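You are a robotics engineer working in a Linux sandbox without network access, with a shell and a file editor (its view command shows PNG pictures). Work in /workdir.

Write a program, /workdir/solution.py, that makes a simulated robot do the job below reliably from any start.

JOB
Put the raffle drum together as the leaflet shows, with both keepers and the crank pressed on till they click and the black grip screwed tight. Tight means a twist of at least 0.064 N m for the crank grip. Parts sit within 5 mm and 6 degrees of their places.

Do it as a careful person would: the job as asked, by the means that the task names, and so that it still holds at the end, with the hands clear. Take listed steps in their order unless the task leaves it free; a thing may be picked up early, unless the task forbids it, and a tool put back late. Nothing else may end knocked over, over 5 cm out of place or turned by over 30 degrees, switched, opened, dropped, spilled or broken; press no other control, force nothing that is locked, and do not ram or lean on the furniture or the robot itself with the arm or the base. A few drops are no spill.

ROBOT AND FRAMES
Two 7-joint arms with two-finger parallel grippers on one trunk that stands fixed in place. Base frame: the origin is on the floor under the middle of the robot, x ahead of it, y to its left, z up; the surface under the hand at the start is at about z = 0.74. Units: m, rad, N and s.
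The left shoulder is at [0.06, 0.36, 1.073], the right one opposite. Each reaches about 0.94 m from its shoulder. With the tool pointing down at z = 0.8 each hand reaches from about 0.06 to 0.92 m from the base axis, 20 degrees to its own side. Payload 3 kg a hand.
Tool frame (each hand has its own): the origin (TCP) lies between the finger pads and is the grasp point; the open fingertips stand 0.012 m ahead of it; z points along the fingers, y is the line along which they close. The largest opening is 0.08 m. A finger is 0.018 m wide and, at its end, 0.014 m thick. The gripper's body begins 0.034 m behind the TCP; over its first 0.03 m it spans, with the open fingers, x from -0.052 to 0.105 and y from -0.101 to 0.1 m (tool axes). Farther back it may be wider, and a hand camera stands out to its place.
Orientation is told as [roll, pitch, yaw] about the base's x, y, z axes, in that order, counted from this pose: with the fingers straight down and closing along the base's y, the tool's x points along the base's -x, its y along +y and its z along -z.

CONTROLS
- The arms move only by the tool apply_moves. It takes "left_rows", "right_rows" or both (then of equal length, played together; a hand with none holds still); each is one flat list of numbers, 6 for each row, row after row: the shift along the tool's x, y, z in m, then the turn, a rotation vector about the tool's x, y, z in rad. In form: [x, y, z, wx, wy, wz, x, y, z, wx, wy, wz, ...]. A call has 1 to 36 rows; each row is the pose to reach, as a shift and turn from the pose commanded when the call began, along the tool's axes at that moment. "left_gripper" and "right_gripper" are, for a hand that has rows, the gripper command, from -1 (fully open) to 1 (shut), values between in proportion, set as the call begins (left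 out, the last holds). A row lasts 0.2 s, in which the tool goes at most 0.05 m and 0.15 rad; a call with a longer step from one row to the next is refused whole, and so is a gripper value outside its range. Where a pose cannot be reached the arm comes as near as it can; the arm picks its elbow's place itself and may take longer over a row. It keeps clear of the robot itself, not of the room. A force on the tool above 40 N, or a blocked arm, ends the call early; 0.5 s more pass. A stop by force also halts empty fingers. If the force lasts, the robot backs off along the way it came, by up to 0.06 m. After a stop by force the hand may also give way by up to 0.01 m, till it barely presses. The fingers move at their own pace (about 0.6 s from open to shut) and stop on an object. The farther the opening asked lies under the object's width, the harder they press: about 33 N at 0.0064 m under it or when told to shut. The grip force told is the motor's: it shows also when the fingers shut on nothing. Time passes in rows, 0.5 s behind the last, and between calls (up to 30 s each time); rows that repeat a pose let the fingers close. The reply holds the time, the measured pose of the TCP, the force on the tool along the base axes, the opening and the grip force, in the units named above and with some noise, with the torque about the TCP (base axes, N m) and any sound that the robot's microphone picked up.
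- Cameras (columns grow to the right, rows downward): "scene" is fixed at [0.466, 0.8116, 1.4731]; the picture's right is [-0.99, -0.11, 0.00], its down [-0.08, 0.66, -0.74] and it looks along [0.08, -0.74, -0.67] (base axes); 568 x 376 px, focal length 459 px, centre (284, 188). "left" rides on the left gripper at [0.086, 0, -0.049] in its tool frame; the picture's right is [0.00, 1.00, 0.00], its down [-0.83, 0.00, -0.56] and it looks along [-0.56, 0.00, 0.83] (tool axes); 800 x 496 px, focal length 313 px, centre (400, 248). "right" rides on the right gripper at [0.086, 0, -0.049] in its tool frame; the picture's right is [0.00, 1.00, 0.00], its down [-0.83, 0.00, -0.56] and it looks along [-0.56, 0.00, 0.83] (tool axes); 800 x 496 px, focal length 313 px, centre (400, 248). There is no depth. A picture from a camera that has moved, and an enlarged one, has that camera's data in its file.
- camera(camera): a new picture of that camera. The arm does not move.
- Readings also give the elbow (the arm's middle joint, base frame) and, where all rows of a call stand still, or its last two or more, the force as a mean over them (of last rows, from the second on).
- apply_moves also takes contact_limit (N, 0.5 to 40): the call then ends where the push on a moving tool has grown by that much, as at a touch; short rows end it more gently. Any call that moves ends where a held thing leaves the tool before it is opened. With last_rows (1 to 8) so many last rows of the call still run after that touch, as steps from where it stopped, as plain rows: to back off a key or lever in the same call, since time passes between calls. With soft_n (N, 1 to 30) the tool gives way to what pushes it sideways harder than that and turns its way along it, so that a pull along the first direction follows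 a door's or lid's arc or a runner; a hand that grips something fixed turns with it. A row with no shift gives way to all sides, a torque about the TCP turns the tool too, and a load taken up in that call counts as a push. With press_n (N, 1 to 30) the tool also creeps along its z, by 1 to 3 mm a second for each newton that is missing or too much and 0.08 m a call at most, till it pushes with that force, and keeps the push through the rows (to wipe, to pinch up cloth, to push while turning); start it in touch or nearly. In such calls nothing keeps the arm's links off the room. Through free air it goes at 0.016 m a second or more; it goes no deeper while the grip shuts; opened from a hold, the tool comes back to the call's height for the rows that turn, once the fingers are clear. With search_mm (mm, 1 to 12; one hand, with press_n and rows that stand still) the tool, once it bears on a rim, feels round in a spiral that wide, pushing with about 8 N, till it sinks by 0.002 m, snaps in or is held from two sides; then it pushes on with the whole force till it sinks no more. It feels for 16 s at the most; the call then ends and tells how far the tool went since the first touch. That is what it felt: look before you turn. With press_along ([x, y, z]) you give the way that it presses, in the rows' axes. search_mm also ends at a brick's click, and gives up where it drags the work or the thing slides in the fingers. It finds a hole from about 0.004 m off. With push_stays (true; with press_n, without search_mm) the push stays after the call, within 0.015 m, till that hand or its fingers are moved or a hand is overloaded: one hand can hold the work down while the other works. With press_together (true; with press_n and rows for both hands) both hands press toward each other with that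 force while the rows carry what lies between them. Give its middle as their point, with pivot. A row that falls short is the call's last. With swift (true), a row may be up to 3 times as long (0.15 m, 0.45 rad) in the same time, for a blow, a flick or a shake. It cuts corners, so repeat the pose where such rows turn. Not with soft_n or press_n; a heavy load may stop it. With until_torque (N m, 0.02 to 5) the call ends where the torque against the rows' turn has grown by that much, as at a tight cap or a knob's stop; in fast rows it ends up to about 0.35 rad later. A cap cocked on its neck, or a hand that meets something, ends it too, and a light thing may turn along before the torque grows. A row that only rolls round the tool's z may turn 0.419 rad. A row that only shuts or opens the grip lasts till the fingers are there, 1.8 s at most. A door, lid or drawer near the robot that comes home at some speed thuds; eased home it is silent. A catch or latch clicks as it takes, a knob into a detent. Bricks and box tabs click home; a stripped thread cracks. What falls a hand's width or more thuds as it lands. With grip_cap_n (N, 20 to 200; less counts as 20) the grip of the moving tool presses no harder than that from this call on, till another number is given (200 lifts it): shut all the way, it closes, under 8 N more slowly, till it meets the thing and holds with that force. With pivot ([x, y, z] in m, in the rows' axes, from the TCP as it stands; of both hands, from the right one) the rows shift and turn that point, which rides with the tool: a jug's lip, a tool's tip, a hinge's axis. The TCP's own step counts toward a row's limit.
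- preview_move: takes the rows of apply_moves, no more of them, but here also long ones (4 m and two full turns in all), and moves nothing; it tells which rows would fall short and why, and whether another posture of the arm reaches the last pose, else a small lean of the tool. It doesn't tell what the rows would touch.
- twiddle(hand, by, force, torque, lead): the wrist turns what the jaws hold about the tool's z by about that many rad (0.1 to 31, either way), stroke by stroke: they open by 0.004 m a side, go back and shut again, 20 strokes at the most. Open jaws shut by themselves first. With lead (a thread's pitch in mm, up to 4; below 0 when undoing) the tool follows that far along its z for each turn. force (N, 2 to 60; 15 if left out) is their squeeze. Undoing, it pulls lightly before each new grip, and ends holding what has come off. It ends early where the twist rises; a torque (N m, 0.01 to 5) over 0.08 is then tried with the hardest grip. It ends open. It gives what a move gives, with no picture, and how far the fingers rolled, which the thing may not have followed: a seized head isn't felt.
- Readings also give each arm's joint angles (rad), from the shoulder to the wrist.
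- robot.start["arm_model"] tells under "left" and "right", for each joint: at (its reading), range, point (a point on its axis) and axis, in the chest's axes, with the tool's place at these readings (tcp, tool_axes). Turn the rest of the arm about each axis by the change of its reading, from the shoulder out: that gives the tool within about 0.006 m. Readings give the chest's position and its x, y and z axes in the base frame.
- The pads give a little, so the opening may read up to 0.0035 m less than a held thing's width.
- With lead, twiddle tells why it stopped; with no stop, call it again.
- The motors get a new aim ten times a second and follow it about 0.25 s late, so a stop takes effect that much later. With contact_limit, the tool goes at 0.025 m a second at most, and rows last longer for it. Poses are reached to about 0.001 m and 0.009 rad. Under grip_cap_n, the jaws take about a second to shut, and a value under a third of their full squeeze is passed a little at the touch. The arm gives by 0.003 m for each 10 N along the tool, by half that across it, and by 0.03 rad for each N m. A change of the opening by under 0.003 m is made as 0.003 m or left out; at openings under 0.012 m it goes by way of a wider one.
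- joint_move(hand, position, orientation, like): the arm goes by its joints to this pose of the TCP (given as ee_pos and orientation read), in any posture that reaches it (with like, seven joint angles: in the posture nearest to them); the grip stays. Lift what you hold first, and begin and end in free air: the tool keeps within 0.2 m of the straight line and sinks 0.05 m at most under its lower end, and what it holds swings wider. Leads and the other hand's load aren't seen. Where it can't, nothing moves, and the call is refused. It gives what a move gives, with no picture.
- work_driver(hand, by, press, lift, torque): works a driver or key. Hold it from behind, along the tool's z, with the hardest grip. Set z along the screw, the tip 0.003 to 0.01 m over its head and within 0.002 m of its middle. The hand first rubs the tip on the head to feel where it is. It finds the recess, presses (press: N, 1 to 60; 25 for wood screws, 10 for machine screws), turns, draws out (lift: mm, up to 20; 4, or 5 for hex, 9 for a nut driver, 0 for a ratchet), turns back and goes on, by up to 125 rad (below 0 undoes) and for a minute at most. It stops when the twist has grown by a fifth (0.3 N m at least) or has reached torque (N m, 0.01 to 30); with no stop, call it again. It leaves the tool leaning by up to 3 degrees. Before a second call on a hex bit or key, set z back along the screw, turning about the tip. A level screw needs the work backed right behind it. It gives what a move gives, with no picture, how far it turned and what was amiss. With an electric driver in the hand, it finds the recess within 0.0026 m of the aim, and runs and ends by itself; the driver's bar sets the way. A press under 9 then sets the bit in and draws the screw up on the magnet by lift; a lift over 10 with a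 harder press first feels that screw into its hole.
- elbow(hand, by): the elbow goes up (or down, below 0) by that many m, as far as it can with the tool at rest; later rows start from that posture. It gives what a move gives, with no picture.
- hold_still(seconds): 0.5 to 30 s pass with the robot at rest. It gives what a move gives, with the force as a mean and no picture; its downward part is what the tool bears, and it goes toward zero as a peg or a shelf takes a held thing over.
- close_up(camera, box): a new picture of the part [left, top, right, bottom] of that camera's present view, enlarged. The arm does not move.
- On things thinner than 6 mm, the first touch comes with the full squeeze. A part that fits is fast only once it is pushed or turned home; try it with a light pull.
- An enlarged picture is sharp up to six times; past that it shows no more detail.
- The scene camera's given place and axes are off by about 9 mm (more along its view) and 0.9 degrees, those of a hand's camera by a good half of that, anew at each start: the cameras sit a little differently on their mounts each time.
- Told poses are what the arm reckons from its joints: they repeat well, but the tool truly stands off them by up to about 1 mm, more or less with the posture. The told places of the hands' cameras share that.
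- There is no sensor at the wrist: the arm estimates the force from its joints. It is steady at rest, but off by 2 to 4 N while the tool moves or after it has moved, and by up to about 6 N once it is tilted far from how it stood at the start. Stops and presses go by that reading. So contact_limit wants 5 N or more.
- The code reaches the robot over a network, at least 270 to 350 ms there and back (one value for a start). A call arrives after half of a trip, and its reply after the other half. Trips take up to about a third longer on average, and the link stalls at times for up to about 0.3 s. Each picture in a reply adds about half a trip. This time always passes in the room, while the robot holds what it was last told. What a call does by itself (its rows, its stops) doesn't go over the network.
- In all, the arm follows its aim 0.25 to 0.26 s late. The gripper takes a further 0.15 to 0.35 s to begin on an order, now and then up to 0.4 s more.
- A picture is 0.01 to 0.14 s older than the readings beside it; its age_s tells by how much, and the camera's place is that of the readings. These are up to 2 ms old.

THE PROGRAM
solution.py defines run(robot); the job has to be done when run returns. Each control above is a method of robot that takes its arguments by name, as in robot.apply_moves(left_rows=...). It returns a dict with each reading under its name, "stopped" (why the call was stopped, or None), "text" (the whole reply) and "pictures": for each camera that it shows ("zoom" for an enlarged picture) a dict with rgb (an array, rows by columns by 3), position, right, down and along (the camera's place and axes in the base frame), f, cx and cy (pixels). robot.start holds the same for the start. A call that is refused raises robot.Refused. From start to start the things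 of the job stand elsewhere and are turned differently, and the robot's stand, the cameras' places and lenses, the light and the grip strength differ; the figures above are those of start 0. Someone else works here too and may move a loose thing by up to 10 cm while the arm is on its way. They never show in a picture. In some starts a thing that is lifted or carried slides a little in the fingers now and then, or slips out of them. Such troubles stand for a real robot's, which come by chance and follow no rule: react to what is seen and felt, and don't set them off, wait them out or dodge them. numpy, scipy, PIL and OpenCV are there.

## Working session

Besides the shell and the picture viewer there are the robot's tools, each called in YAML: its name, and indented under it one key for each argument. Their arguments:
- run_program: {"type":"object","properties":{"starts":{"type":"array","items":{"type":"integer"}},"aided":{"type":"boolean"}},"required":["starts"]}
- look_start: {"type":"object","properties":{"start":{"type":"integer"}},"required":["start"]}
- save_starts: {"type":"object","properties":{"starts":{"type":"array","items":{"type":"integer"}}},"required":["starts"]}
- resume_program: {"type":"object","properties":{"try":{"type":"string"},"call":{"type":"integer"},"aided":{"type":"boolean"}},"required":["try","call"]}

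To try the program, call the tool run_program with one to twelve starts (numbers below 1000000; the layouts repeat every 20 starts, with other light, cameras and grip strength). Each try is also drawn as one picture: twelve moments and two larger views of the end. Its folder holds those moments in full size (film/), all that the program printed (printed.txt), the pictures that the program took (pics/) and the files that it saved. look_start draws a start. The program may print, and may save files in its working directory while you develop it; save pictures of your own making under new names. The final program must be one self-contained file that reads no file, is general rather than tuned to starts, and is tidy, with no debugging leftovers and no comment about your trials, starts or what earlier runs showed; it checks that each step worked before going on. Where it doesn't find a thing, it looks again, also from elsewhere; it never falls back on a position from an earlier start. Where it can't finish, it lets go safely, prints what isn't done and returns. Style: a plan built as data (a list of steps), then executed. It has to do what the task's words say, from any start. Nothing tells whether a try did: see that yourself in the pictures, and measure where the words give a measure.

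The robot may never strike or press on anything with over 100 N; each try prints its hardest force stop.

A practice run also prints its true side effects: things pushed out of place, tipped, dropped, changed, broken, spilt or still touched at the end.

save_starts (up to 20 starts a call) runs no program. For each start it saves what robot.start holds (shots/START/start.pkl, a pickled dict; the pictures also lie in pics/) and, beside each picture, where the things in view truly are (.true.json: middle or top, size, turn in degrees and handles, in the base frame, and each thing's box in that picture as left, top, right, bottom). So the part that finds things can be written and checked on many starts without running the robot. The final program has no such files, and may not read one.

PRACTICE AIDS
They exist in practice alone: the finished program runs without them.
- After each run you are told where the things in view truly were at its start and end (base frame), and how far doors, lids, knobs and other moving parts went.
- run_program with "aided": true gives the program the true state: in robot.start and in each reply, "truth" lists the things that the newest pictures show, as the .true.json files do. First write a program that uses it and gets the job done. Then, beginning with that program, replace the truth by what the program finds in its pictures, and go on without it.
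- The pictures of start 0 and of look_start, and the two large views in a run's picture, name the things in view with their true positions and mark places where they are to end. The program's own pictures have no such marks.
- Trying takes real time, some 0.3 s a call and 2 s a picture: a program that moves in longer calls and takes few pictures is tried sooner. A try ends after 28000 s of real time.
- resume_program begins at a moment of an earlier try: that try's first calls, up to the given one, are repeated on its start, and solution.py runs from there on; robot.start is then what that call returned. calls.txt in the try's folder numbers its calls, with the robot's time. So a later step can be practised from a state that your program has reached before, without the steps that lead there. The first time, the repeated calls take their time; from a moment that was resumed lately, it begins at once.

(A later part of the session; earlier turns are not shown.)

View /workdir/pics/a.png

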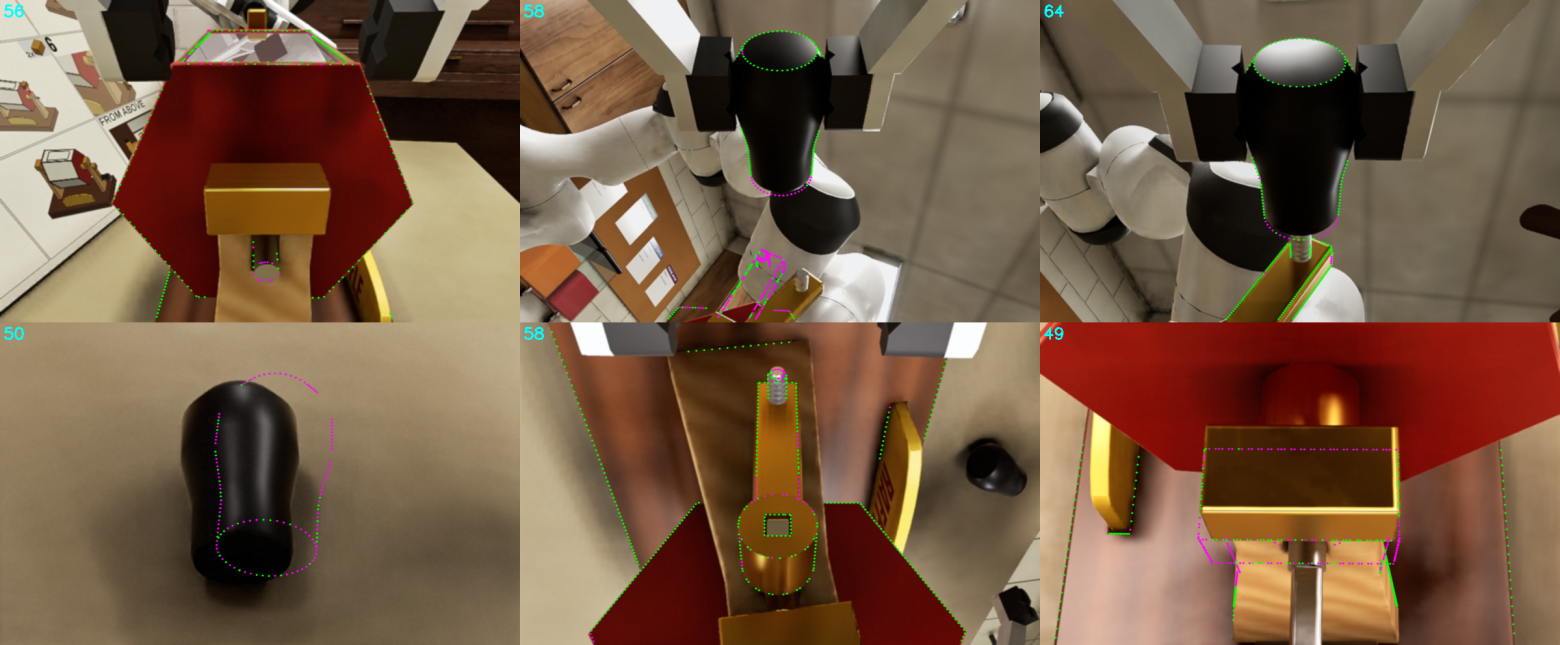

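```bash
cd /workdir && cat dev/build.sh && wc -l dev/m*.py && cat dev/m1_geom.py dev/m2_parts.py
```

```text
#!/bin/bash
cd /workdir; cat dev/m[0-9]*_*.py "$@" > solution.py; python3 -m py_compile solution.py
  219 dev/m1_geom.py
  194 dev/m2_parts.py
  185 dev/m3_vision.py
  205 dev/m4_arm.py
  203 dev/m5_find.py
  420 dev/m6_plan.py
   85 dev/m7_sight.py
  352 dev/m8_job.py
   48 dev/m9_main.py
   12 dev/mont.py
 1923 total
"""Puts the raffle drum together with two arms.

The parts are found, and every step is checked, by fitting drawings of the parts to the hand cameras'
pictures. The job itself is the list PLAN at the end of this file.
"""
import copy
import heapq
import itertools
from dataclasses import dataclass, field, replace
from functools import cache, cached_property, partial

import cv2
import numpy as np
from scipy.sparse import coo_matrix
from scipy.sparse.csgraph import dijkstra
from scipy.spatial import ConvexHull
from scipy.spatial.transform import Rotation

MM = 0.001
DEG = np.pi / 180
X, Y, Z = np.eye(3)


# ---------------------------------------------------------------- poses and solids

def unit(v):
    v = np.asarray(v, float)
    return v / np.maximum(np.linalg.norm(v, axis=-1, keepdims=True), 1e-12)


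def wrap(angle, period=2 * np.pi):
    return (angle + period / 2) % period - period / 2


def pose(position=(0, 0, 0), turn=(0, 0, 0)):
    """A 4x4 pose from a position and a rotation vector or matrix."""
    T = np.eye(4)
    T[:3, :3] = turn if np.ndim(turn) == 2 else cv2.Rodrigues(np.array(turn, float))[0]
    T[:3, 3] = position
    return T


def frame(position, z, x):
    """The pose with the given z axis whose x axis is nearest to the given one."""
    z = unit(z)
    y = unit(np.cross(z, x))
    return pose(position, np.c_[np.cross(y, z), y, z])


def upright(T):
    return frame(T[:3, 3], Z, T[:3, 0])


def spin(axis, angle):
    return pose(turn=np.asarray(axis, float) * angle)


def inv(T):
    return pose(-T[:3, :3].T @ T[:3, 3], T[:3, :3].T)


def apply(T, points):
    return np.asarray(points, float) @ T[:3, :3].T + T[:3, 3]


def twist(T):
    return np.r_[T[:3, 3], Rotation.from_matrix(T[:3, :3]).as_rotvec()]


def gap(A, B):
    """Distance and angle between two poses."""
    d = twist(inv(A) @ B)
    return np.linalg.norm(d[:3]), np.linalg.norm(d[3:])


def blend(A, B, share):
    d = twist(inv(A) @ B) * share
    return A @ pose(d[:3], d[3:])


def heading(v):
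    return np.arctan2(v[1], v[0])


def turns(axis, angles):
    """Rotation matrices about the y (1) or z (2) axis."""
    c, s = np.cos(angles), np.sin(angles)
    R = np.zeros(np.shape(angles) + (3, 3))
    i, j = (axis + 1) % 3, (axis + 2) % 3
    R[..., axis, axis] = 1
    R[..., i, i] = R[..., j, j] = c
    R[..., i, j], R[..., j, i] = -s, s
    return R


def spread(points, count):
    """The indices of so many points, chosen far apart."""
    chosen, distance = [0], np.full(len(points), np.inf)
    while len(chosen) < min(count, len(points)):
        distance = np.minimum(distance, np.linalg.norm(points - points[chosen[-1]], axis=1))
        chosen.append(distance.argmax())
    return chosen


class Convex:
    """A convex piece, given by its corners and the radius of its edges in mm."""

    def __init__(self, corners, fillet=0.0):
        self.corners, self.fillet = np.asarray(corners, float) * MM, fillet * MM
        hull = ConvexHull(self.corners)
        self.planes = np.unique(hull.equations.round(6) + 0.0, axis=0)
        self.edges = []
        for i, (simplex, others) in enumerate(zip(hull.simplices, hull.neighbors)):
            for k, j in enumerate(others):
                n1, n2 = hull.equations[[i, j], :3]
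                if i < j and n1 @ n2 < 0.99999:
                    self.edges.append((*self.corners[np.delete(simplex, k)], n1, n2))

    def distance(self, points):
        return (points @ self.planes[:, :3].T + self.planes[:, 3]).max(-1)

    def blocks(self, eye, points, grow):
        """Which sight lines from the eye to the points pass through the piece."""
        at_eye = self.planes[:, :3] @ eye + self.planes[:, 3] - grow
        rate = (points - eye) @ self.planes[:, :3].T
        rate[np.abs(rate) < 1e-12] = 1e-12
        t = -at_eye / rate
        enter = np.where(rate < 0, t, 0).max(1).clip(min=0)
        return enter < np.where(rate > 0, t, 1).min(1).clip(max=1)


def box(xs, ys, zs, fillet=0.0):
    return Convex(list(itertools.product(xs, ys, zs)), fillet)


def prism(outline, axis, span, fillet=0.0):
    return Convex([np.insert(np.array(p, float), axis, s) for p in outline for s in span], fillet)


def lathe(profile, axis, centre=(0, 0), sides=32):
    """A turned piece from (place along the axis, radius) pairs."""
    angles = np.arange(sides) * 2 * np.pi / sides
    ring = np.c_[np.cos(angles), np.sin(angles)]
    return Convex(np.vstack([np.insert(ring * r + centre, axis, s, axis=1) for s, r in profile]))


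def opening(xs, ys, z, up=1):
    """The four rim edges of a rectangular hole in a face normal to z."""
    corners = np.array([(xs[0], ys[0], z), (xs[1], ys[0], z), (xs[1], ys[1], z), (xs[0], ys[1], z)]) * MM
    return [(a, b, Z * up, Z * up) for a, b in zip(corners, np.roll(corners, -1, 0))]


class Solid:
    """A union of convex pieces, with points along its edges for fitting it to pictures."""

    def __init__(self, pieces, rims=(), spacing=1.0):
        self.pieces = pieces
        self.corners = np.vstack([p.corners for p in pieces] + [rim[0] for rim in rims])
        self.centre = (self.corners.min(0) + self.corners.max(0)) / 2
        self.half_size = self.corners.max(0) - self.centre
        self.radius = np.linalg.norm(self.corners - self.centre, axis=1).max()
        blocks = []
        for owner, edges in [(p, p.edges) for p in pieces] + [(None, rims)] * bool(rims):
            rows = []
            for a, b, n1, n2 in edges:
                count = max(1 if owner or not pieces else 12, round(np.linalg.norm(b - a) / (spacing * MM)))
                along = (np.arange(count)[:, None] + 0.5) / count
                shape = np.r_[unit(b - a), n1, n2, owner.fillet if owner else 0]
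                rows.append(np.c_[a + along * (b - a), np.tile(shape, (count, 1))])
            rows = np.vstack(rows)
            at, n1, n2 = rows[:, :3], rows[:, 6:9], rows[:, 9:]
            seam = np.zeros(len(rows), bool)
            cos = np.sum(n1 * n2, 1, keepdims=True)
            for other in pieces:
                if owner is not None and other is not owner:
                    for n, m in ((n1, n2), (n2, n1)):
                        seam |= other.distance(at + 0.05 * MM * (n - unit(m - cos * n))) < 0
            blocks.append(rows[~seam])
        self.at, self.along, self.n1, self.n2, self.fillet = np.hsplit(np.vstack(blocks), (3, 6, 9, 12))
        cos = np.sum(self.n1 * self.n2, 1)
        self.sharp = (cos < 0.8) & (self.fillet[:, 0] < 1.1 * MM) | (cos > 0.999999)

    @cached_property
    def probes(self):
        """Points spread over the edges, for measuring gaps."""
        return np.vstack([self.corners[spread(self.corners, 40)], self.at[spread(self.at, 130)]])

    def distance(self, points):
        return np.min([piece.distance(points) for piece in self.pieces], axis=0)

    def hides(self, eye, points, grow):
        hidden = np.zeros(len(points), bool)
        for piece in self.pieces:
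            hidden |= piece.blocks(eye, points, grow)
        return hidden

    def seen_edges(self, eye):
        """Edge points in sight of the eye, their directions, and which of them are outline."""
        sight = unit(eye - self.at)
        c1, c2 = np.sum(sight * self.n1, 1), np.sum(sight * self.n2, 1)
        outline = (c1 > 0) != (c2 > 0)
        chosen = np.flatnonzero(outline | (self.sharp & (np.minimum(c1, c2) > 0.12)))
        chosen = chosen[~self.hides(eye, self.at[chosen], -0.03 * MM)]
        n1, n2, along, outline = self.n1[chosen], self.n2[chosen], self.along[chosen], outline[chosen]
        across = np.cross(along, sight[chosen])
        outward = unit(np.where(outline[:, None], across * np.sum(across * (n1 + n2), 1, keepdims=True), n1 + n2))
        rounding = outward - (n1 + n2) / (1 + np.sum(n1 * n2, 1, keepdims=True))
        return self.at[chosen] + self.fillet[chosen] * rounding, along, outline


def clearance(solid, T, other, S, enough):
    """The gap between two placed solids, or `enough` if it is wider."""
    M = inv(S) @ T
    if np.linalg.norm(apply(M, solid.centre) - other.centre) < solid.radius + other.radius + enough:
        for body, points in ((other, apply(M, solid.probes)), (solid, apply(inv(M), other.probes))):
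            near = np.all(np.abs(points - body.centre) < body.half_size + max(enough, 0), axis=1)
            if near.any():
                enough = min(enough, body.distance(points[near]).min())
    return enough


# ---------------------------------------------------------------- the kit (drawn in mm)

def mirrored(outline):
    return [outline, [(-a, b) for a, b in outline]]


BASE = Solid([box((-125, 125), (-75, 75), (2, 26), 1)],
             opening((-98.5, -85.5), (-10.5, 30.5), 26) + opening((85.5, 98.5), (-10.5, 30.5), 26)
             + opening((-60.7, 60.7), (-61.6, -54.4), 26), spacing=3)
POST = Solid([prism(outline, 0, (-6, 6), 0.7) for outline in [
    [(-18.5, -18.8), (18.5, -18.8), (20, -17.3), (20, 0), (-20, 0), (-20, -17.3)],
    [(-27, 0), (27, 0), (15, 96), (-15, 96)],
    *mirrored([(4.5, 96), (15, 96), (15, 123.9), (7.1, 123.9), (4.5, 120)])]], spacing=1.5)
SIGN = Solid([prism(sum(mirrored([(60, 0), (60, 32), (57, 35.9), (51, 38.8), (42, 41.6), (30, 43.7), (15, 45.2),
                                  (0, 45.7)]), []), 1, (-3, 3), 0.75)], spacing=1.5)
REST = Solid([box((-30, 30), (-18, 18), (0, 13.5))], spacing=1.5)
SQUARE_END = Solid([box((103, 120), (-2.8, 2.8), (-2.8, 2.8))], spacing=0.5)
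HEXAGON = np.array([(np.cos(a), np.sin(a)) for a in np.arange(6) * 60 * DEG])
DRUM = Solid([prism(HEXAGON * 63.1, 0, (-60, -56)), prism(HEXAGON * 63.1, 0, (56, 60)),
              prism(HEXAGON * 61.5, 0, (-56, 56)),
              lathe([(-85, 11), (-60, 11)], 0), lathe([(60, 11), (85, 11)], 0),
              lathe([(-103, 4), (-85, 4)], 0), lathe([(85, 4), (103, 4)], 0),
              *SQUARE_END.pieces], spacing=1.5)
HATCH = Solid([], opening((-41.2, 41.2), (-23.2, 23.2), 54.5) + opening((-38.8, 38.8), (-20.8, 20.8), 54.5))
KEEPER = Solid([box((-8.9, 8.9), (-17.82, 17.82), (0, 16.1), 0.94)],
               opening((-6.4, 6.4), (-15.4, 15.4), 0, up=-1), spacing=0.6)
CRANK = Solid([lathe([(0, 10), (18, 10)], 2), box((-6.1, 6.1), (-63.6, -7), (0, 9.1)),
               lathe([(9.1, 2.85), (19.1, 2.85), (19.9, 2.1)], 2, centre=(0, -55))],
              opening((-3.3, 3.3), (-3.3, 3.3), 18), spacing=0.8)
GRIP_PROFILE = [(0, 9.8), (11, 9.9), (15, 10.45), (25, 12.5), (34.5, 12.5), (39.7, 9)]
GRIP = Solid([lathe(pair, 2, sides=48) for pair in zip(GRIP_PROFILE, GRIP_PROFILE[1:])])


def printed_line(a, b):
    """A line on the leaflet's leaning board, between two points given across and up the board."""
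    board = pose((0, -0.0965, 0.0015), X * 63 * DEG)
    return (*apply(board, np.array([(*a, 0.1), (*b, 0.1)]) * MM), board[:3, 2], board[:3, 2])


LEAFLET = Solid([prism([(-96.5, 1.5), (-94, 0), (41, 264.6), (38.3, 266)], 0, (-210, 210))],
                [printed_line((u, 10), (u, 273)) for u in (-67, 67)]
                + [printed_line((-200, v), (200, v)) for v in (98, 186, 273)], spacing=5)


def pad_outline(side):
    corners = np.array([
        (-7.62, 7.92, -7.21), (-8.41, -0.01, -6.63), (-8.23, -0.16, -0.29), (-8.23, 1.4, 1.99),
        (-8.45, -0.08, 4.41), (-8.15, -0.03, 7.99), (-5.72, -0.15, 10.24), (-2.65, 0.11, 11.21),
        (0.84, 0.75, 10.19), (2.92, -0.26, 10.57), (6.31, -0.09, 10.53), (6.85, 10.36, 10.22),
        (9.18, 9.31, 7.17), (9.28, 9.26, -7.03), (9.56, 7.9, -7.21)])
    corners = (corners + (0.4, 40, 0)) * (1, side, 1) * MM
    return [(a, b, X, X) for a, b in zip(corners, np.roll(corners, -1, 0))]


OPEN_PADS = Solid([], pad_outline(1) + pad_outline(-1), spacing=0.4)
FINGER = Solid([prism(sum(mirrored([(9, -7), (9, 8), (5, 11.5)]), []), 1, (0, 14.5)),
                prism([(7.5, -7), (16, -7), (26.5, -23), (26.5, -35), (11, -35)], 0, (-10.5, 10.5))], spacing=3)
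PALM = Solid([
    Convex([(x * sx, y * sy, z) for x, y, z in [(20, 101, -34), (32, 104, -100)]
            for sx in (-1, 1) for sy in (-1, 1)]),
    box((-53, -27), (-19, 19), (-88, -50)),
    prism([(112, -73), (96, -49), (70, -64), (87, -90)], 1, (-21, 21)),
    prism([(80, -70), (85, -85), (30, -105), (30, -90)], 1, (-8, 8))], spacing=8)


def gripper(T, opening):
    return [(PALM, T)] + [(FINGER, T @ side @ pose((0, opening / 2, 0))) for side in HALF_TURNS]


@dataclass(eq=False)
class Grasp:
    """The tool's pose on a part. Only `final` grasps serve to put the part in its place."""
    G: np.ndarray
    width: float
    opening: float
    cost: float
    final: bool


def pinches(point, approach, camera_sides, width, tilts=(0,), play=16, cost=0.0, final=False):
    """Grasps at a point (mm), for each side that the camera may be on and each tilt about the pads' axis."""
    return [Grasp(frame(np.array(point) * MM, approach, side) @ spin(Y, tilt * DEG), width * MM,
                  (width + play) * MM, cost + abs(tilt - tilts[0]) / 25, final)
            for side in camera_sides for tilt in tilts]


def resting(solid, *ways):
    """The solid's poses on a table, centred on the origin, after turns about y and then x (degrees)."""
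    rests = [spin(X, roll * DEG) @ spin(Y, pitch * DEG) for pitch, roll in ways]
    return [pose(-np.r_[apply(T, solid.centre)[:2], apply(T, solid.corners)[:, 2].min()]) @ T for T in rests]


@dataclass(eq=False)
class Kind:
    """A sort of thing: the merit that a sighting of it needs, how it can lie (the usual way first), the turns
    that leave it the same, its grasps, its colour, and how high it is lifted."""
    name: str
    solid: Solid
    merit: float
    rests: list
    twins: list = field(default_factory=lambda: [pose()])
    grasps: list = field(default_factory=list)
    tone: str = None
    lift: float = 0.05


HALF_TURNS = [pose(), spin(Z, np.pi)]
LEAFLETS = Kind("leaflet", LEAFLET, 0.9, [pose()])
BASES = Kind("base", BASE, 1.35, [pose()])
RESTS = Kind("sign rest", REST, 1.35, [pose()])
POSTS = Kind("post", POST, 1.3, resting(POST, (-90, 0)), HALF_TURNS,
             pinches((0, 0, 114), -Z, [X], 30, (0, 15, -15, 30, -30), final=True)
             + pinches((7.7, 0, 35), -X, [Z, -Z], 46, (0, 20, -20, 35, -35))
             + pinches((7.7, 0, 65), -X, [Z, -Z], 38.5, (0, 20, -20), play=11, cost=1))
SIGNS = Kind("sign", SIGN, 1.7, [pose((0, 0, 0.005)), *resting(SIGN, (0, 90))], HALF_TURNS,
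             pinches((0, 0, 36), -Z, [X], 6, (0, 15, -15, 30, -30), final=True)
             + pinches((30, 0, 34), -Z, [X], 6, (0, -20), cost=1, final=True)
             + pinches((-30, 0, 34), -Z, [X], 6, (0, 20), cost=1, final=True)
             + pinches((0, 10.6, 23), -Y, [X, -X], 45.5, (0, 25, -25))
             + pinches((50, 0, 20), -X, [Z, -Z], 6, (0, -30)), "yellow")
DRUMS = Kind("drum", DRUM, 1.0, [pose((0, 0, 0.0546))], [spin(X, k * 60 * DEG) for k in range(6)],
             pinches((-72.7, 0, 4), -Z, [-X], 22, (-20, -30), play=24, final=True)
             + pinches((72.7, 0, 4), -Z, [X], 22, (-20, -30), play=24, final=True), lift=0.09)
KEEPERS = Kind("keeper", KEEPER, 1.75, resting(KEEPER, (0, 0), (180, 0), (90, 0), (0, 90)), HALF_TURNS,
               pinches((0, 0, 13.7), -Z, [X], 35.6, (0, 15, -15, 28, -28), play=14, final=True)
               + pinches((0, 0, 13.7), -Z, [Y], 17.7, (0, 25, -25), play=14)
               + pinches((0, 0, 2.3), Z, [Y], 17.7, (0, 25, -25), play=14)
               + pinches((0, 10, 13.7), -Z, [Y], 17.7, (-30,), play=14, cost=1)
               + pinches((5, 0, 8), -X, [Y, -Y], 16, (0, 25, -25), play=14, cost=1), "yellow")
CRANKS = Kind("crank", CRANK, 1.6, resting(CRANK, (0, 0), (180, -1.8), (90, 3.4), (-90, 3.4)), [pose()],
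              pinches((0, 0, 17), -Z, [Y], 19.5, (0, -15, 15, -28, 28), play=14, final=True)
              + pinches((0, 0, 17), -Z, [-Y], 19.5, (0, -15, 15, -28, 28), play=14)
              + pinches((0, -30, 4), Z, [Y, -Y], 12.4, (0, 25, -25), play=14)
              + pinches((6, -34, 4.5), -X, [Y, -Y], 9, (0, 30, -30), play=14)
              + pinches((-6, -34, 4.5), X, [Y, -Y], 9, (0, 30, -30), play=14), "yellow")
GRIPS = Kind("grip", GRIP, 1.75, resting(GRIP, (-84, 0), (0, 0), (180, 0)), [spin(Z, k * 90 * DEG) for k in range(4)],
             pinches((0, 0, 32), -Z, [X], 24, final=True)
             + pinches((3.5, 0, 5), -X, [-Z, Z], 19.5, (0, 20, -20, 32, -32), play=18)
             + pinches((0, 0, 3), Z, [X], 19.5), "black")

POST_HOLDS = pinches((0, 0, 105), -Z, [X, -X], 30, (0, 15, -15, 30, -30), play=20)
HUB_HOLDS = pinches((-72.7, 0, 7), -Z, [-X], 22, (-24, -32), play=24)
CRANK_HOLDS = pinches((0, 0, 18), -Z, [Y, -Y], 19.5, play=14)


@dataclass(eq=False)
class Joint:
    """How a part goes onto its host: down the z axis of one of the seats, the last `depth` mm of it in touch.

    It slides to within `short` mm of the seat without force. `play` is how far it may sit off its seat
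    (mm and degrees, its own axes)."""
    part: Kind
    host: Kind
    seats: list
    depth: float
    short: float
    play: tuple
    fastening: str = "loose"
    steadied: bool = False


MORTISE = Joint(POSTS, BASES, [pose((x, 0.01, 0.026)) for x in (-0.092, 0.092)], 19, 4, (1, 1, 0.2, 0.5, 1.5, 0.7))
SLOT = Joint(SIGNS, BASES, [pose((0, -0.058, 0.017))], 9, 4, (1, 1, 0.5, 3, 1, 1))
FORKS = Joint(DRUMS, BASES, [pose((0, 0.01, 0.126))], 35, 5, (1, 1, 0.2, 15, 0.4, 0.4))
FORK_TOP = Joint(KEEPERS, POSTS, [pose((0, 0, 0.113))], 11, 5, (0.5, 0.5, 0.5, 1, 1, 1), "click")
SQUARE = Joint(CRANKS, DRUMS, [frame((0.103, 0, 0), X, Y)], 17, 7, (1, 1, 0.1, 0.3, 0.3, 10), "click", True)
STUD = Joint(GRIPS, CRANKS, [pose((0, -0.055, 0.009))], 11, 6.5, (0.3, 0.3, 2, 0.3, 0.3, 0.01), "thread", True)


@dataclass(eq=False)
class Thing:
    """A thing and its place: on the table, in an arm's fingers or on its host (the `parent`); None if unknown."""
    kind: Kind
    place: np.ndarray = None
    parent: object = None
    joint: Joint = None
    seat: np.ndarray = None

    @property
    def T(self):
        return self.place if self.parent is None else self.parent.T @ self.place

    @T.setter
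    def T(self, T):
        self.place = T if self.parent is None else inv(self.parent.T) @ T

    @property
    def body(self):
        return self.kind.solid, self.T

    def lose(self):
        self.place = self.parent = self.joint = self.seat = None
```

```bash
cd /workdir && cat dev/m3_vision.py dev/m4_arm.py
```

```text
# ---------------------------------------------------------------- fitting solids to pictures

MOUNT = pose((0.0864, 0, -0.049), np.c_[Y, unit([-0.8268, 0, -0.5625]), unit([-0.5625, 0, 0.8268])])


class View:
    """A picture and the camera that took it; `fix` corrects the camera's told place.

    `scene` names the placed solids that may hide one another in it."""

    def __init__(self, picture, fix):
        self.rgb = cv2.GaussianBlur(np.asarray(picture["rgb"], np.float32), (0, 0), 0.8)
        self.f = float(picture["f"])
        self.middle = np.array([picture["cx"], picture["cy"]]) - 0.5
        self.size = np.array(self.rgb.shape[1::-1])
        self.told = frame(picture["position"], picture["along"], picture["right"])
        self.fix = fix
        self.scene = {}

    def onto(self, thing):
        """The same view, in which all but that thing are screens."""
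        view = copy.copy(self)
        view.scene = {name: body for name, body in self.scene.items() if name is not thing}
        return view

    @property
    def screens(self):
        return self.scene.values()

    @property
    def camera(self):
        return self.told @ self.fix

    @property
    def tool(self):
        return self.told @ inv(MOUNT)

    def project(self, points):
        local = apply(inv(self.camera), points)
        return self.f * local[..., :2] / np.maximum(local[..., 2:], 1e-3) + self.middle

    def inside(self, pixels, border=0):
        return np.all((pixels >= border) & (pixels <= self.size - 1 - border), axis=-1)

    def sample(self, pixels):
        return cv2.remap(self.rgb, pixels.astype(np.float32), None, cv2.INTER_LINEAR,
                         borderMode=cv2.BORDER_REPLICATE)

    def hidden(self, points, bodies, grow=1 * MM):
        out = np.zeros(len(points), bool)
        for solid, T in bodies:
            back = inv(T)
            out |= solid.hides(apply(back, self.camera[:3, 3]), apply(back, points), grow)
        return out

    def covered(self, bodies, grow=0):
        """A mask of the pixels that the placed solids cover."""
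        mask = np.zeros(self.rgb.shape[:2], np.uint8)
        for solid, T in bodies:
            for piece in solid.pieces:
                corners = self.project(apply(T, piece.corners)).clip(-1e4, 1e4).round().astype(np.int32)
                cv2.fillConvexPoly(mask, cv2.convexHull(corners), 1)
        return cv2.dilate(mask, np.ones((2 * grow + 1,) * 2)) > 0

    @cached_property
    def tones(self):
        """Masks of the yellow and the black pixels, judged against the colour of the table."""
        table = np.median(self.rgb[:int(0.6 * self.size[1]):4, ::4], axis=(0, 1))
        r, g, b = np.moveaxis(np.log((self.rgb + 12) / (table + 12)), 2, 0)
        return {"yellow": (g - b > 0.3) & (r - g < 0.6 * (g - b)),
                "black": (r + g < -1.5) & (r - g < 0.12) & (g - b < 0.08)}


class Matches:
    """For the edge points of a solid in one view, the picture's edges within `reach` pixels."""

    def __init__(self, view, solid, T, reach, most=450):
        self.view = view
        at, along, outline = solid.seen_edges(apply(inv(T), view.camera[:3, 3]))
        points = apply(T, at)
        pixels = view.project(points)
        tangent = view.project(apply(T, at + 0.1 * MM * along)) - pixels
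        keep = np.flatnonzero(view.inside(pixels, 4) & ~view.hidden(points, view.screens))
        self.share = len(keep) / max(len(at), 1)
        keep = keep[np.unique(np.linspace(0, len(keep) - 1, min(most, len(keep))).astype(int))]
        self.at, self.outline, pixels, tangent = at[keep], outline[keep], pixels[keep], unit(tangent[keep])
        self.normal = tangent[:, ::-1] * (1, -1)
        self.places = self.strength = np.zeros((0, 3))
        if not len(keep):
            return
        steps = np.arange(-reach - 2, reach + 3)
        grid = pixels[:, None] + steps[:, None] * self.normal[:, None]
        profile = sum(view.sample(grid + k * tangent[:, None]) for k in (-2, 0, 2)) / 3
        profile *= 10 / np.sqrt(profile.mean(1, keepdims=True) + 10)
        slope = np.linalg.norm(profile[:, 2:] - profile[:, :-2], axis=2) / 2
        left, mid, right = slope[:, :-2], slope[:, 1:-1], slope[:, 2:]
        peak = (mid >= left) & (mid > right) & (mid > np.maximum(2.0, 0.25 * mid.max(1, keepdims=True)))
        offset = steps[2:-2] + 0.5 * (left - right) / np.minimum(left - 2 * mid + right, -1e-6)
        best = np.argsort(-mid * peak, axis=1)[:, :3]
        self.strength = np.take_along_axis(mid * peak, best, 1)
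        self.places = np.where(self.strength > 0, np.take_along_axis(offset, best, 1), 1e4)
        self.places += np.sum(pixels * self.normal, 1, keepdims=True)

    def misses(self, T):
        """Pixel distances to the nearest edges, their weights, and their rates by the pose."""
        view = self.view
        to_camera = inv(view.camera) @ T
        p = apply(to_camera, self.at)
        flat = p[:, :2] / p[:, 2:]
        all_misses = np.sum((view.f * flat + view.middle) * self.normal, 1, keepdims=True) - self.places
        nearest = np.abs(all_misses).argmin(1)[:, None]
        miss = np.take_along_axis(all_misses, nearest, 1)[:, 0]
        strength = np.take_along_axis(self.strength, nearest, 1)[:, 0]
        rate = np.c_[self.normal, -np.sum(self.normal * flat, 1)] * view.f / p[:, 2:]
        own = rate @ to_camera[:3, :3]
        weight = np.minimum(strength / 10, 1) * np.where(self.outline, 1, 0.6)
        return miss, weight, np.c_[own, np.cross(self.at, own)]


def trust(miss, width):
    return (1 - np.minimum((miss / width) ** 2, 1)) ** 2


@dataclass(order=True)
class Fit:
    T: np.ndarray = field(compare=False)
    score: float
    share: float


def fit(solid, guess, views, slack, axes=None, reach=4 * MM, fine=0.4 * MM):
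    """Moves a solid till its edges lie on the pictures' edges.

    `slack` is how far the guess may be off (mm along, degrees about the `axes`, by default the solid's
    own). The score is the share of the edge points in sight that found an edge."""
    T = guess
    A = np.eye(4) if axes is None else inv(axes) @ guess
    to_axes = np.kron(np.eye(2), A[:3, :3])
    to_axes[:3, 3:] = np.cross(A[:3, 3], A[:3, :3].T).T
    to_axes /= (np.repeat([MM, DEG], 3) * slack)[:, None]
    stiffness = to_axes.T @ to_axes
    scales = [v.f / max(np.linalg.norm(apply(T, solid.centre) - v.camera[:3, 3]), 0.03) for v in views]
    rounds = max(2, int(np.ceil(np.log(reach / fine) / np.log(1.7))) + 1)
    for width in [*np.geomspace(reach, fine, rounds), fine]:
        widths = [max(width * s, 2.0) for s in scales]
        matches = [Matches(v, solid, T, int(w + 2)) for v, w in zip(views, widths)]
        for _ in range(3):
            H, g = stiffness.copy(), stiffness @ twist(inv(guess) @ T)
            for m, w in zip(matches, widths):
                miss, weight, J = m.misses(T)
                weight = weight * trust(miss, w * 1.2) / (2 + 0.3 * w) ** 2
                H += J.T @ (J * weight[:, None])
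                g += J.T @ (miss * weight)
            step = -np.linalg.solve(H, g)
            T = T @ pose(step[:3], step[3:])
    hits = np.concatenate([np.abs(m.misses(T)[0]) < 0.75 * w for m, w in zip(matches, widths)])
    return Fit(T, float(hits.mean()) if len(hits) > 15 else 0.0, max(m.share for m in matches))


def evidence(solid, T, views, within=()):
    """Above zero where the pictures show most of the solid's edges at just that pose."""
    total = 0.0
    for view in views:
        width = max(1.2, 0.8 * MM * view.f / np.linalg.norm(apply(T, solid.centre) - view.camera[:3, 3]))
        matches = Matches(view, solid, T, int(width + 2), most=2000)
        miss, weight, _ = matches.misses(T)
        in_sight = ~view.hidden(apply(T, matches.at), within, -0.2 * MM)
        total += np.sum(((np.abs(miss) < width) * np.minimum(3 * weight, 1) - 0.45)[in_sight])
    return total


def locate_camera(pictures, fix, reach, steps=0):
    """Corrects a hand camera's place on its mount from the outlines of the open pads."""
    views = [View(p, fix) for p in pictures]
    for view in views:
        view.told = MOUNT
    best = Fit(np.eye(4), 0, 0)
    for shift in sorted(itertools.product(range(-steps, steps + 1), repeat=3), key=np.linalg.norm):
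        guess = pose(MOUNT[:3, :3] @ (np.array(shift) * (1, 1, 2) * reach))
        best = max(best, fit(OPEN_PADS, guess, views, (10, 10, 10, 0.6, 0.6, 0.6), reach=reach, fine=0.2 * MM))
        if best.score > 0.9:
            break
    return inv(MOUNT) @ inv(best.T) @ MOUNT @ fix, best.score


# ---------------------------------------------------------------- the arms

DOWN = pose(turn=np.diag([-1.0, 1, -1]))


class Setback(Exception):
    """A check has failed; the step may be tried again."""


class Slide(Setback):
    """A part has slid so far in the fingers that its moves have to be planned anew."""


class Kinematics:
    """An arm whose joints turn about z, y, z, y, z, y, z when it stands straight up."""

    AXES = (2, 1, 2, 1, 2, 1, 2)

    def __init__(self, model, chest):
        points, axes = np.array(model["point"] + [model["tcp"]]), unit(model["axis"])
        for i, angle in enumerate(model["at"]):
            R = Rotation.from_rotvec(-angle * axes[i]).as_matrix()
            points[i + 1:] = (points[i + 1:] - points[i]) @ R.T + points[i]
            axes[i + 1:] = axes[i + 1:] @ R.T
        self.signs = np.sign(axes[range(7), self.AXES])
        self.shoulder = points[0] + chest
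        self.upper, self.fore, self.hand = (np.diff(points[[0, 3, 5, 7]], axis=0)) * (1, 0, 1)
        self.low, self.high = np.array(model["range"]).T

    def links(self, q):
        """The poses of elbow, wrist and tool."""
        R = list(itertools.accumulate([turns(a, v) for a, v in zip(self.AXES, q * self.signs)], np.matmul))
        elbow = self.shoulder + R[2] @ self.upper
        wrist = elbow + R[3] @ self.fore
        return pose(elbow, R[3]), pose(wrist, R[4]), pose(wrist + R[5] @ self.hand, R[6])

    def tool(self, q):
        return self.links(q)[2]

    def balls(self, q):
        """Centres and radii of balls that enclose the arm behind the gripper."""
        elbow, wrist, tool = self.links(q)
        balls = [(elbow, (0, 0.035, 0), 0.075), (elbow, (0, -0.035, 0), 0.075)]
        balls += [(wrist, (0, 0, z), 0.062) for z in (-0.3, -0.22, 0)]
        balls += [(wrist, (0, side * y, z), r) for side in (-1, 1)
                  for y, z, r in ((0.075, 0, 0.055), (0.08, -0.07, 0.04), (0.06, -0.14, 0.04))]
        balls += [(tool, (0, 0, z), 0.052) for z in (-0.13, -0.17, -0.21, -0.24)]
        balls += [(tool, (0.045, side * 0.045, -0.125), 0.03) for side in (-1, 1)]
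        return np.array([(*apply(T, centre), radius) for T, centre, radius in balls])

    def leeway(self, q):
        """How far (rad) postures are from the joints' ends and from the stretched arm."""
        return np.minimum(np.minimum(q - self.low, self.high - q).min(-1), (q[..., 3] - 0.55) * 0.7)

    def postures(self, T, leeway=0.05):
        """Joint angles that put the tool at T, sampled over the last joint's range."""
        q7 = np.tile(np.arange(self.low[6], self.high[6], 0.02) * self.signs[6], 2)
        branch = np.repeat([1, -1], len(q7) // 2)
        R6 = T[:3, :3] @ turns(2, -q7)
        reach = T[:3, 3] - R6 @ self.hand - self.shoulder
        l1, l2 = np.linalg.norm(self.upper), np.linalg.norm(self.fore)
        with np.errstate(invalid="ignore"):
            bend = np.arccos((np.sum(reach ** 2, 1) - l1 ** 2 - l2 ** 2) / (2 * l1 * l2))
            q4 = bend + np.arctan2(*self.upper[::2]) - np.arctan2(*self.fore[::2])
            a = turns(1, -q4) @ self.upper + self.fore
            b = np.einsum("nji,nj->ni", R6, reach)
            q6 = branch * np.arccos(a[:, 2] / np.hypot(b[:, 0], b[:, 2])) - np.arctan2(b[:, 0], b[:, 2])
        c = np.einsum("nij,nj->ni", turns(1, q6), b)
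        q5 = np.arctan2(a[:, 1], a[:, 0]) - np.arctan2(c[:, 1], c[:, 0])
        R3 = R6 @ turns(1, -q6) @ turns(2, -q5) @ turns(1, -q4)
        q = np.vstack([np.c_[np.arctan2(s * R3[:, 1, 2], s * R3[:, 0, 2]), s * np.arccos(R3[:, 2, 2].clip(-1, 1)),
                             np.arctan2(s * R3[:, 2, 1], -s * R3[:, 2, 0]), q4, q5, q6, q7] for s in (1, -1)])
        q = q[~np.isnan(q).any(1)] * self.signs
        middle = (self.low + self.high) / 2
        q = wrap(q - middle) + middle
        return q[self.leeway(q) > leeway]

    def nearest(self, T, q, leeway=0.05):
        """The posture for T that the arm takes when it comes from q on a short way, or None."""
        Q = self.postures(T, leeway)
        distance = np.linalg.norm(Q - q, axis=1)
        if len(Q) and distance.min() < 0.5 + np.dot(gap(self.tool(q), T), (7, 1.5)):
            return Q[distance.argmin()]

    def easiest(self, T):
        Q = self.postures(T)
        return Q[self.strain(Q).argmin()]

    def strain(self, q):
        """A cost that favours postures with the elbow up and the joints far from their ends."""
        return 0.25 / (self.leeway(q) + 0.05) + 0.6 * q[..., 2] ** 2 + 0.3 * q[..., 0] ** 2


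class Arm:
    """One arm with its gripper and camera. It keeps count of the pose last commanded, since rows start there."""

    def __init__(self, robot, name, readings):
        self.robot, self.name, self.readings = robot, name, readings
        self.kin = Kinematics(readings["arm_model"][name], readings["chest position"])
        self.side = np.sign(self.kin.shoulder[1])
        self.parked = self.kin.easiest(pose((0.36, 0.5 * self.side, 1.12)) @ DOWN)
        self.aim = self.T
        self.fix = self.grasp = self.load = self.way_out = None

    def reading(self, name):
        return np.array(self.readings[f"{self.name}_{name}"])

    @property
    def T(self):
        return pose(self.reading("ee_pos"), Rotation.from_euler("xyz", self.reading("orientation")).as_matrix()) @ DOWN

    @property
    def q(self):
        return self.reading("joint angles")

    @property
    def width(self):
        return float(self.reading("width"))

    def resistance(self, way):
        return -self.reading("ft_force") @ way

    def call(self, control, **arguments):
        reply = control(**arguments)
        self.readings.update(reply)
        if reply["stopped"]:
            self.aim = self.T
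        if self.load and self.width < self.grasp.width / 3:
            thing, self.load, self.grasp = self.load, None, None
            thing.lose()
            raise Setback(f"the {thing.kind.name} slipped out of the fingers")
        return reply

    def follow(self, poses, pace=25 * MM, touch=None):
        """Goes through the poses on straight lines. With `touch` (N), tells whether a touch ended it."""
        path = [self.aim]
        for T in poses:
            start = path[-1]
            count = int(np.ceil(max(*np.divide(gap(start, T), (pace, 0.085)), 1)))
            path += [blend(start, T, (i + 1) / count) for i in range(count)]
        options = {"contact_limit": touch} if touch else {}
        for first in range(1, len(path), 36):
            rows = [twist(inv(self.aim) @ T) for T in path[first:first + 36]]
            self.aim = path[first:first + 36][-1]
            stopped = self.call(self.robot.apply_moves, **{f"{self.name}_rows": np.ravel(rows).tolist()},
                                **options)["stopped"]
            if stopped and not touch:
                raise Setback(f"the {self.name} arm was stopped: {stopped}")
            if stopped:
                return True
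            if np.any(np.greater(gap(self.T, self.aim), (0.025, 0.12))):
                self.swing(self.q)
                raise Setback(f"the {self.name} arm fell short of its aim")
        return False

    def jaws(self, opening):
        command = float(np.clip(1 - opening / 0.04, -1, 1))
        self.call(self.robot.apply_moves, **{f"{self.name}_rows": [0.0] * 6, f"{self.name}_gripper": command})

    def swing(self, q, splits=3):
        """Goes to a posture by the joints, in parts that are short enough to be accepted."""
        if np.abs(q - self.q)[:6].max() < 0.9:
            T = self.kin.tool(q)
            R = (T @ DOWN)[:3, :3]
            yaw = heading(R[:, 0])
            R = turns(2, -yaw) @ R
            angles = [np.arctan2(-R[1, 2], R[1, 1]), np.arctan2(-R[2, 0], R[0, 0]), yaw]
            before, self.aim = self.aim, T
            try:
                stopped = self.call(self.robot.joint_move, hand=self.name, position=T[:3, 3].tolist(),
                                    orientation=np.array(angles).tolist(), like=q.tolist())["stopped"]
                if stopped:
                    raise Setback(f"the {self.name} arm was stopped: {stopped}")
                return
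            except self.robot.Refused as refusal:
                self.aim, splits = before, splits - 1
                if splits < 0:
                    raise Setback(f"the {self.name} arm refused a move: {refusal}") from None
        self.swing((self.q + q) / 2, splits)
        self.swing(q, splits)

    def picture(self, points=None, zoom=4):
        """The camera's whole picture, or the part of it around some points, enlarged."""
        if points is not None:
            whole = self.robot.start["pictures"][self.name]
            size = np.array(whole["rgb"].shape[1::-1])
            local = apply(inv(self.T @ MOUNT @ self.fix), points)
            pixels = (whole["f"] * local[:, :2] / np.maximum(local[:, 2:], 1e-3) + size / 2).clip(0, size)
            half = size / 2 * max(1 / zoom, *(np.ptp(pixels, axis=0) + 50) / size)
            if half[0] < 0.45 * size[0]:
                middle = ((pixels.min(0) + pixels.max(0)) / 2).clip(half, size - half)
                part = np.r_[middle - half, middle + half].clip(0, np.r_[size, size]).tolist()
                return self.robot.close_up(camera=self.name, box=part)["pictures"]["zoom"]
        return self.robot.camera(camera=self.name)["pictures"][self.name]

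    def calibrate(self):
        """Finds how the camera sits on its mount; tells whether that worked."""
        self.jaws(0.08)
        self.fix, _ = locate_camera([self.picture()], np.eye(4), 4 * MM, steps=4)
        pads = [self.picture(apply(self.T, [(0, y, 0.002)]), zoom=5) for y in (-0.045, 0.045)]
        fix, score = locate_camera(pads, self.fix, 1 * MM)
        self.fix = fix if score > 0.8 else None
        return score > 0.8
```

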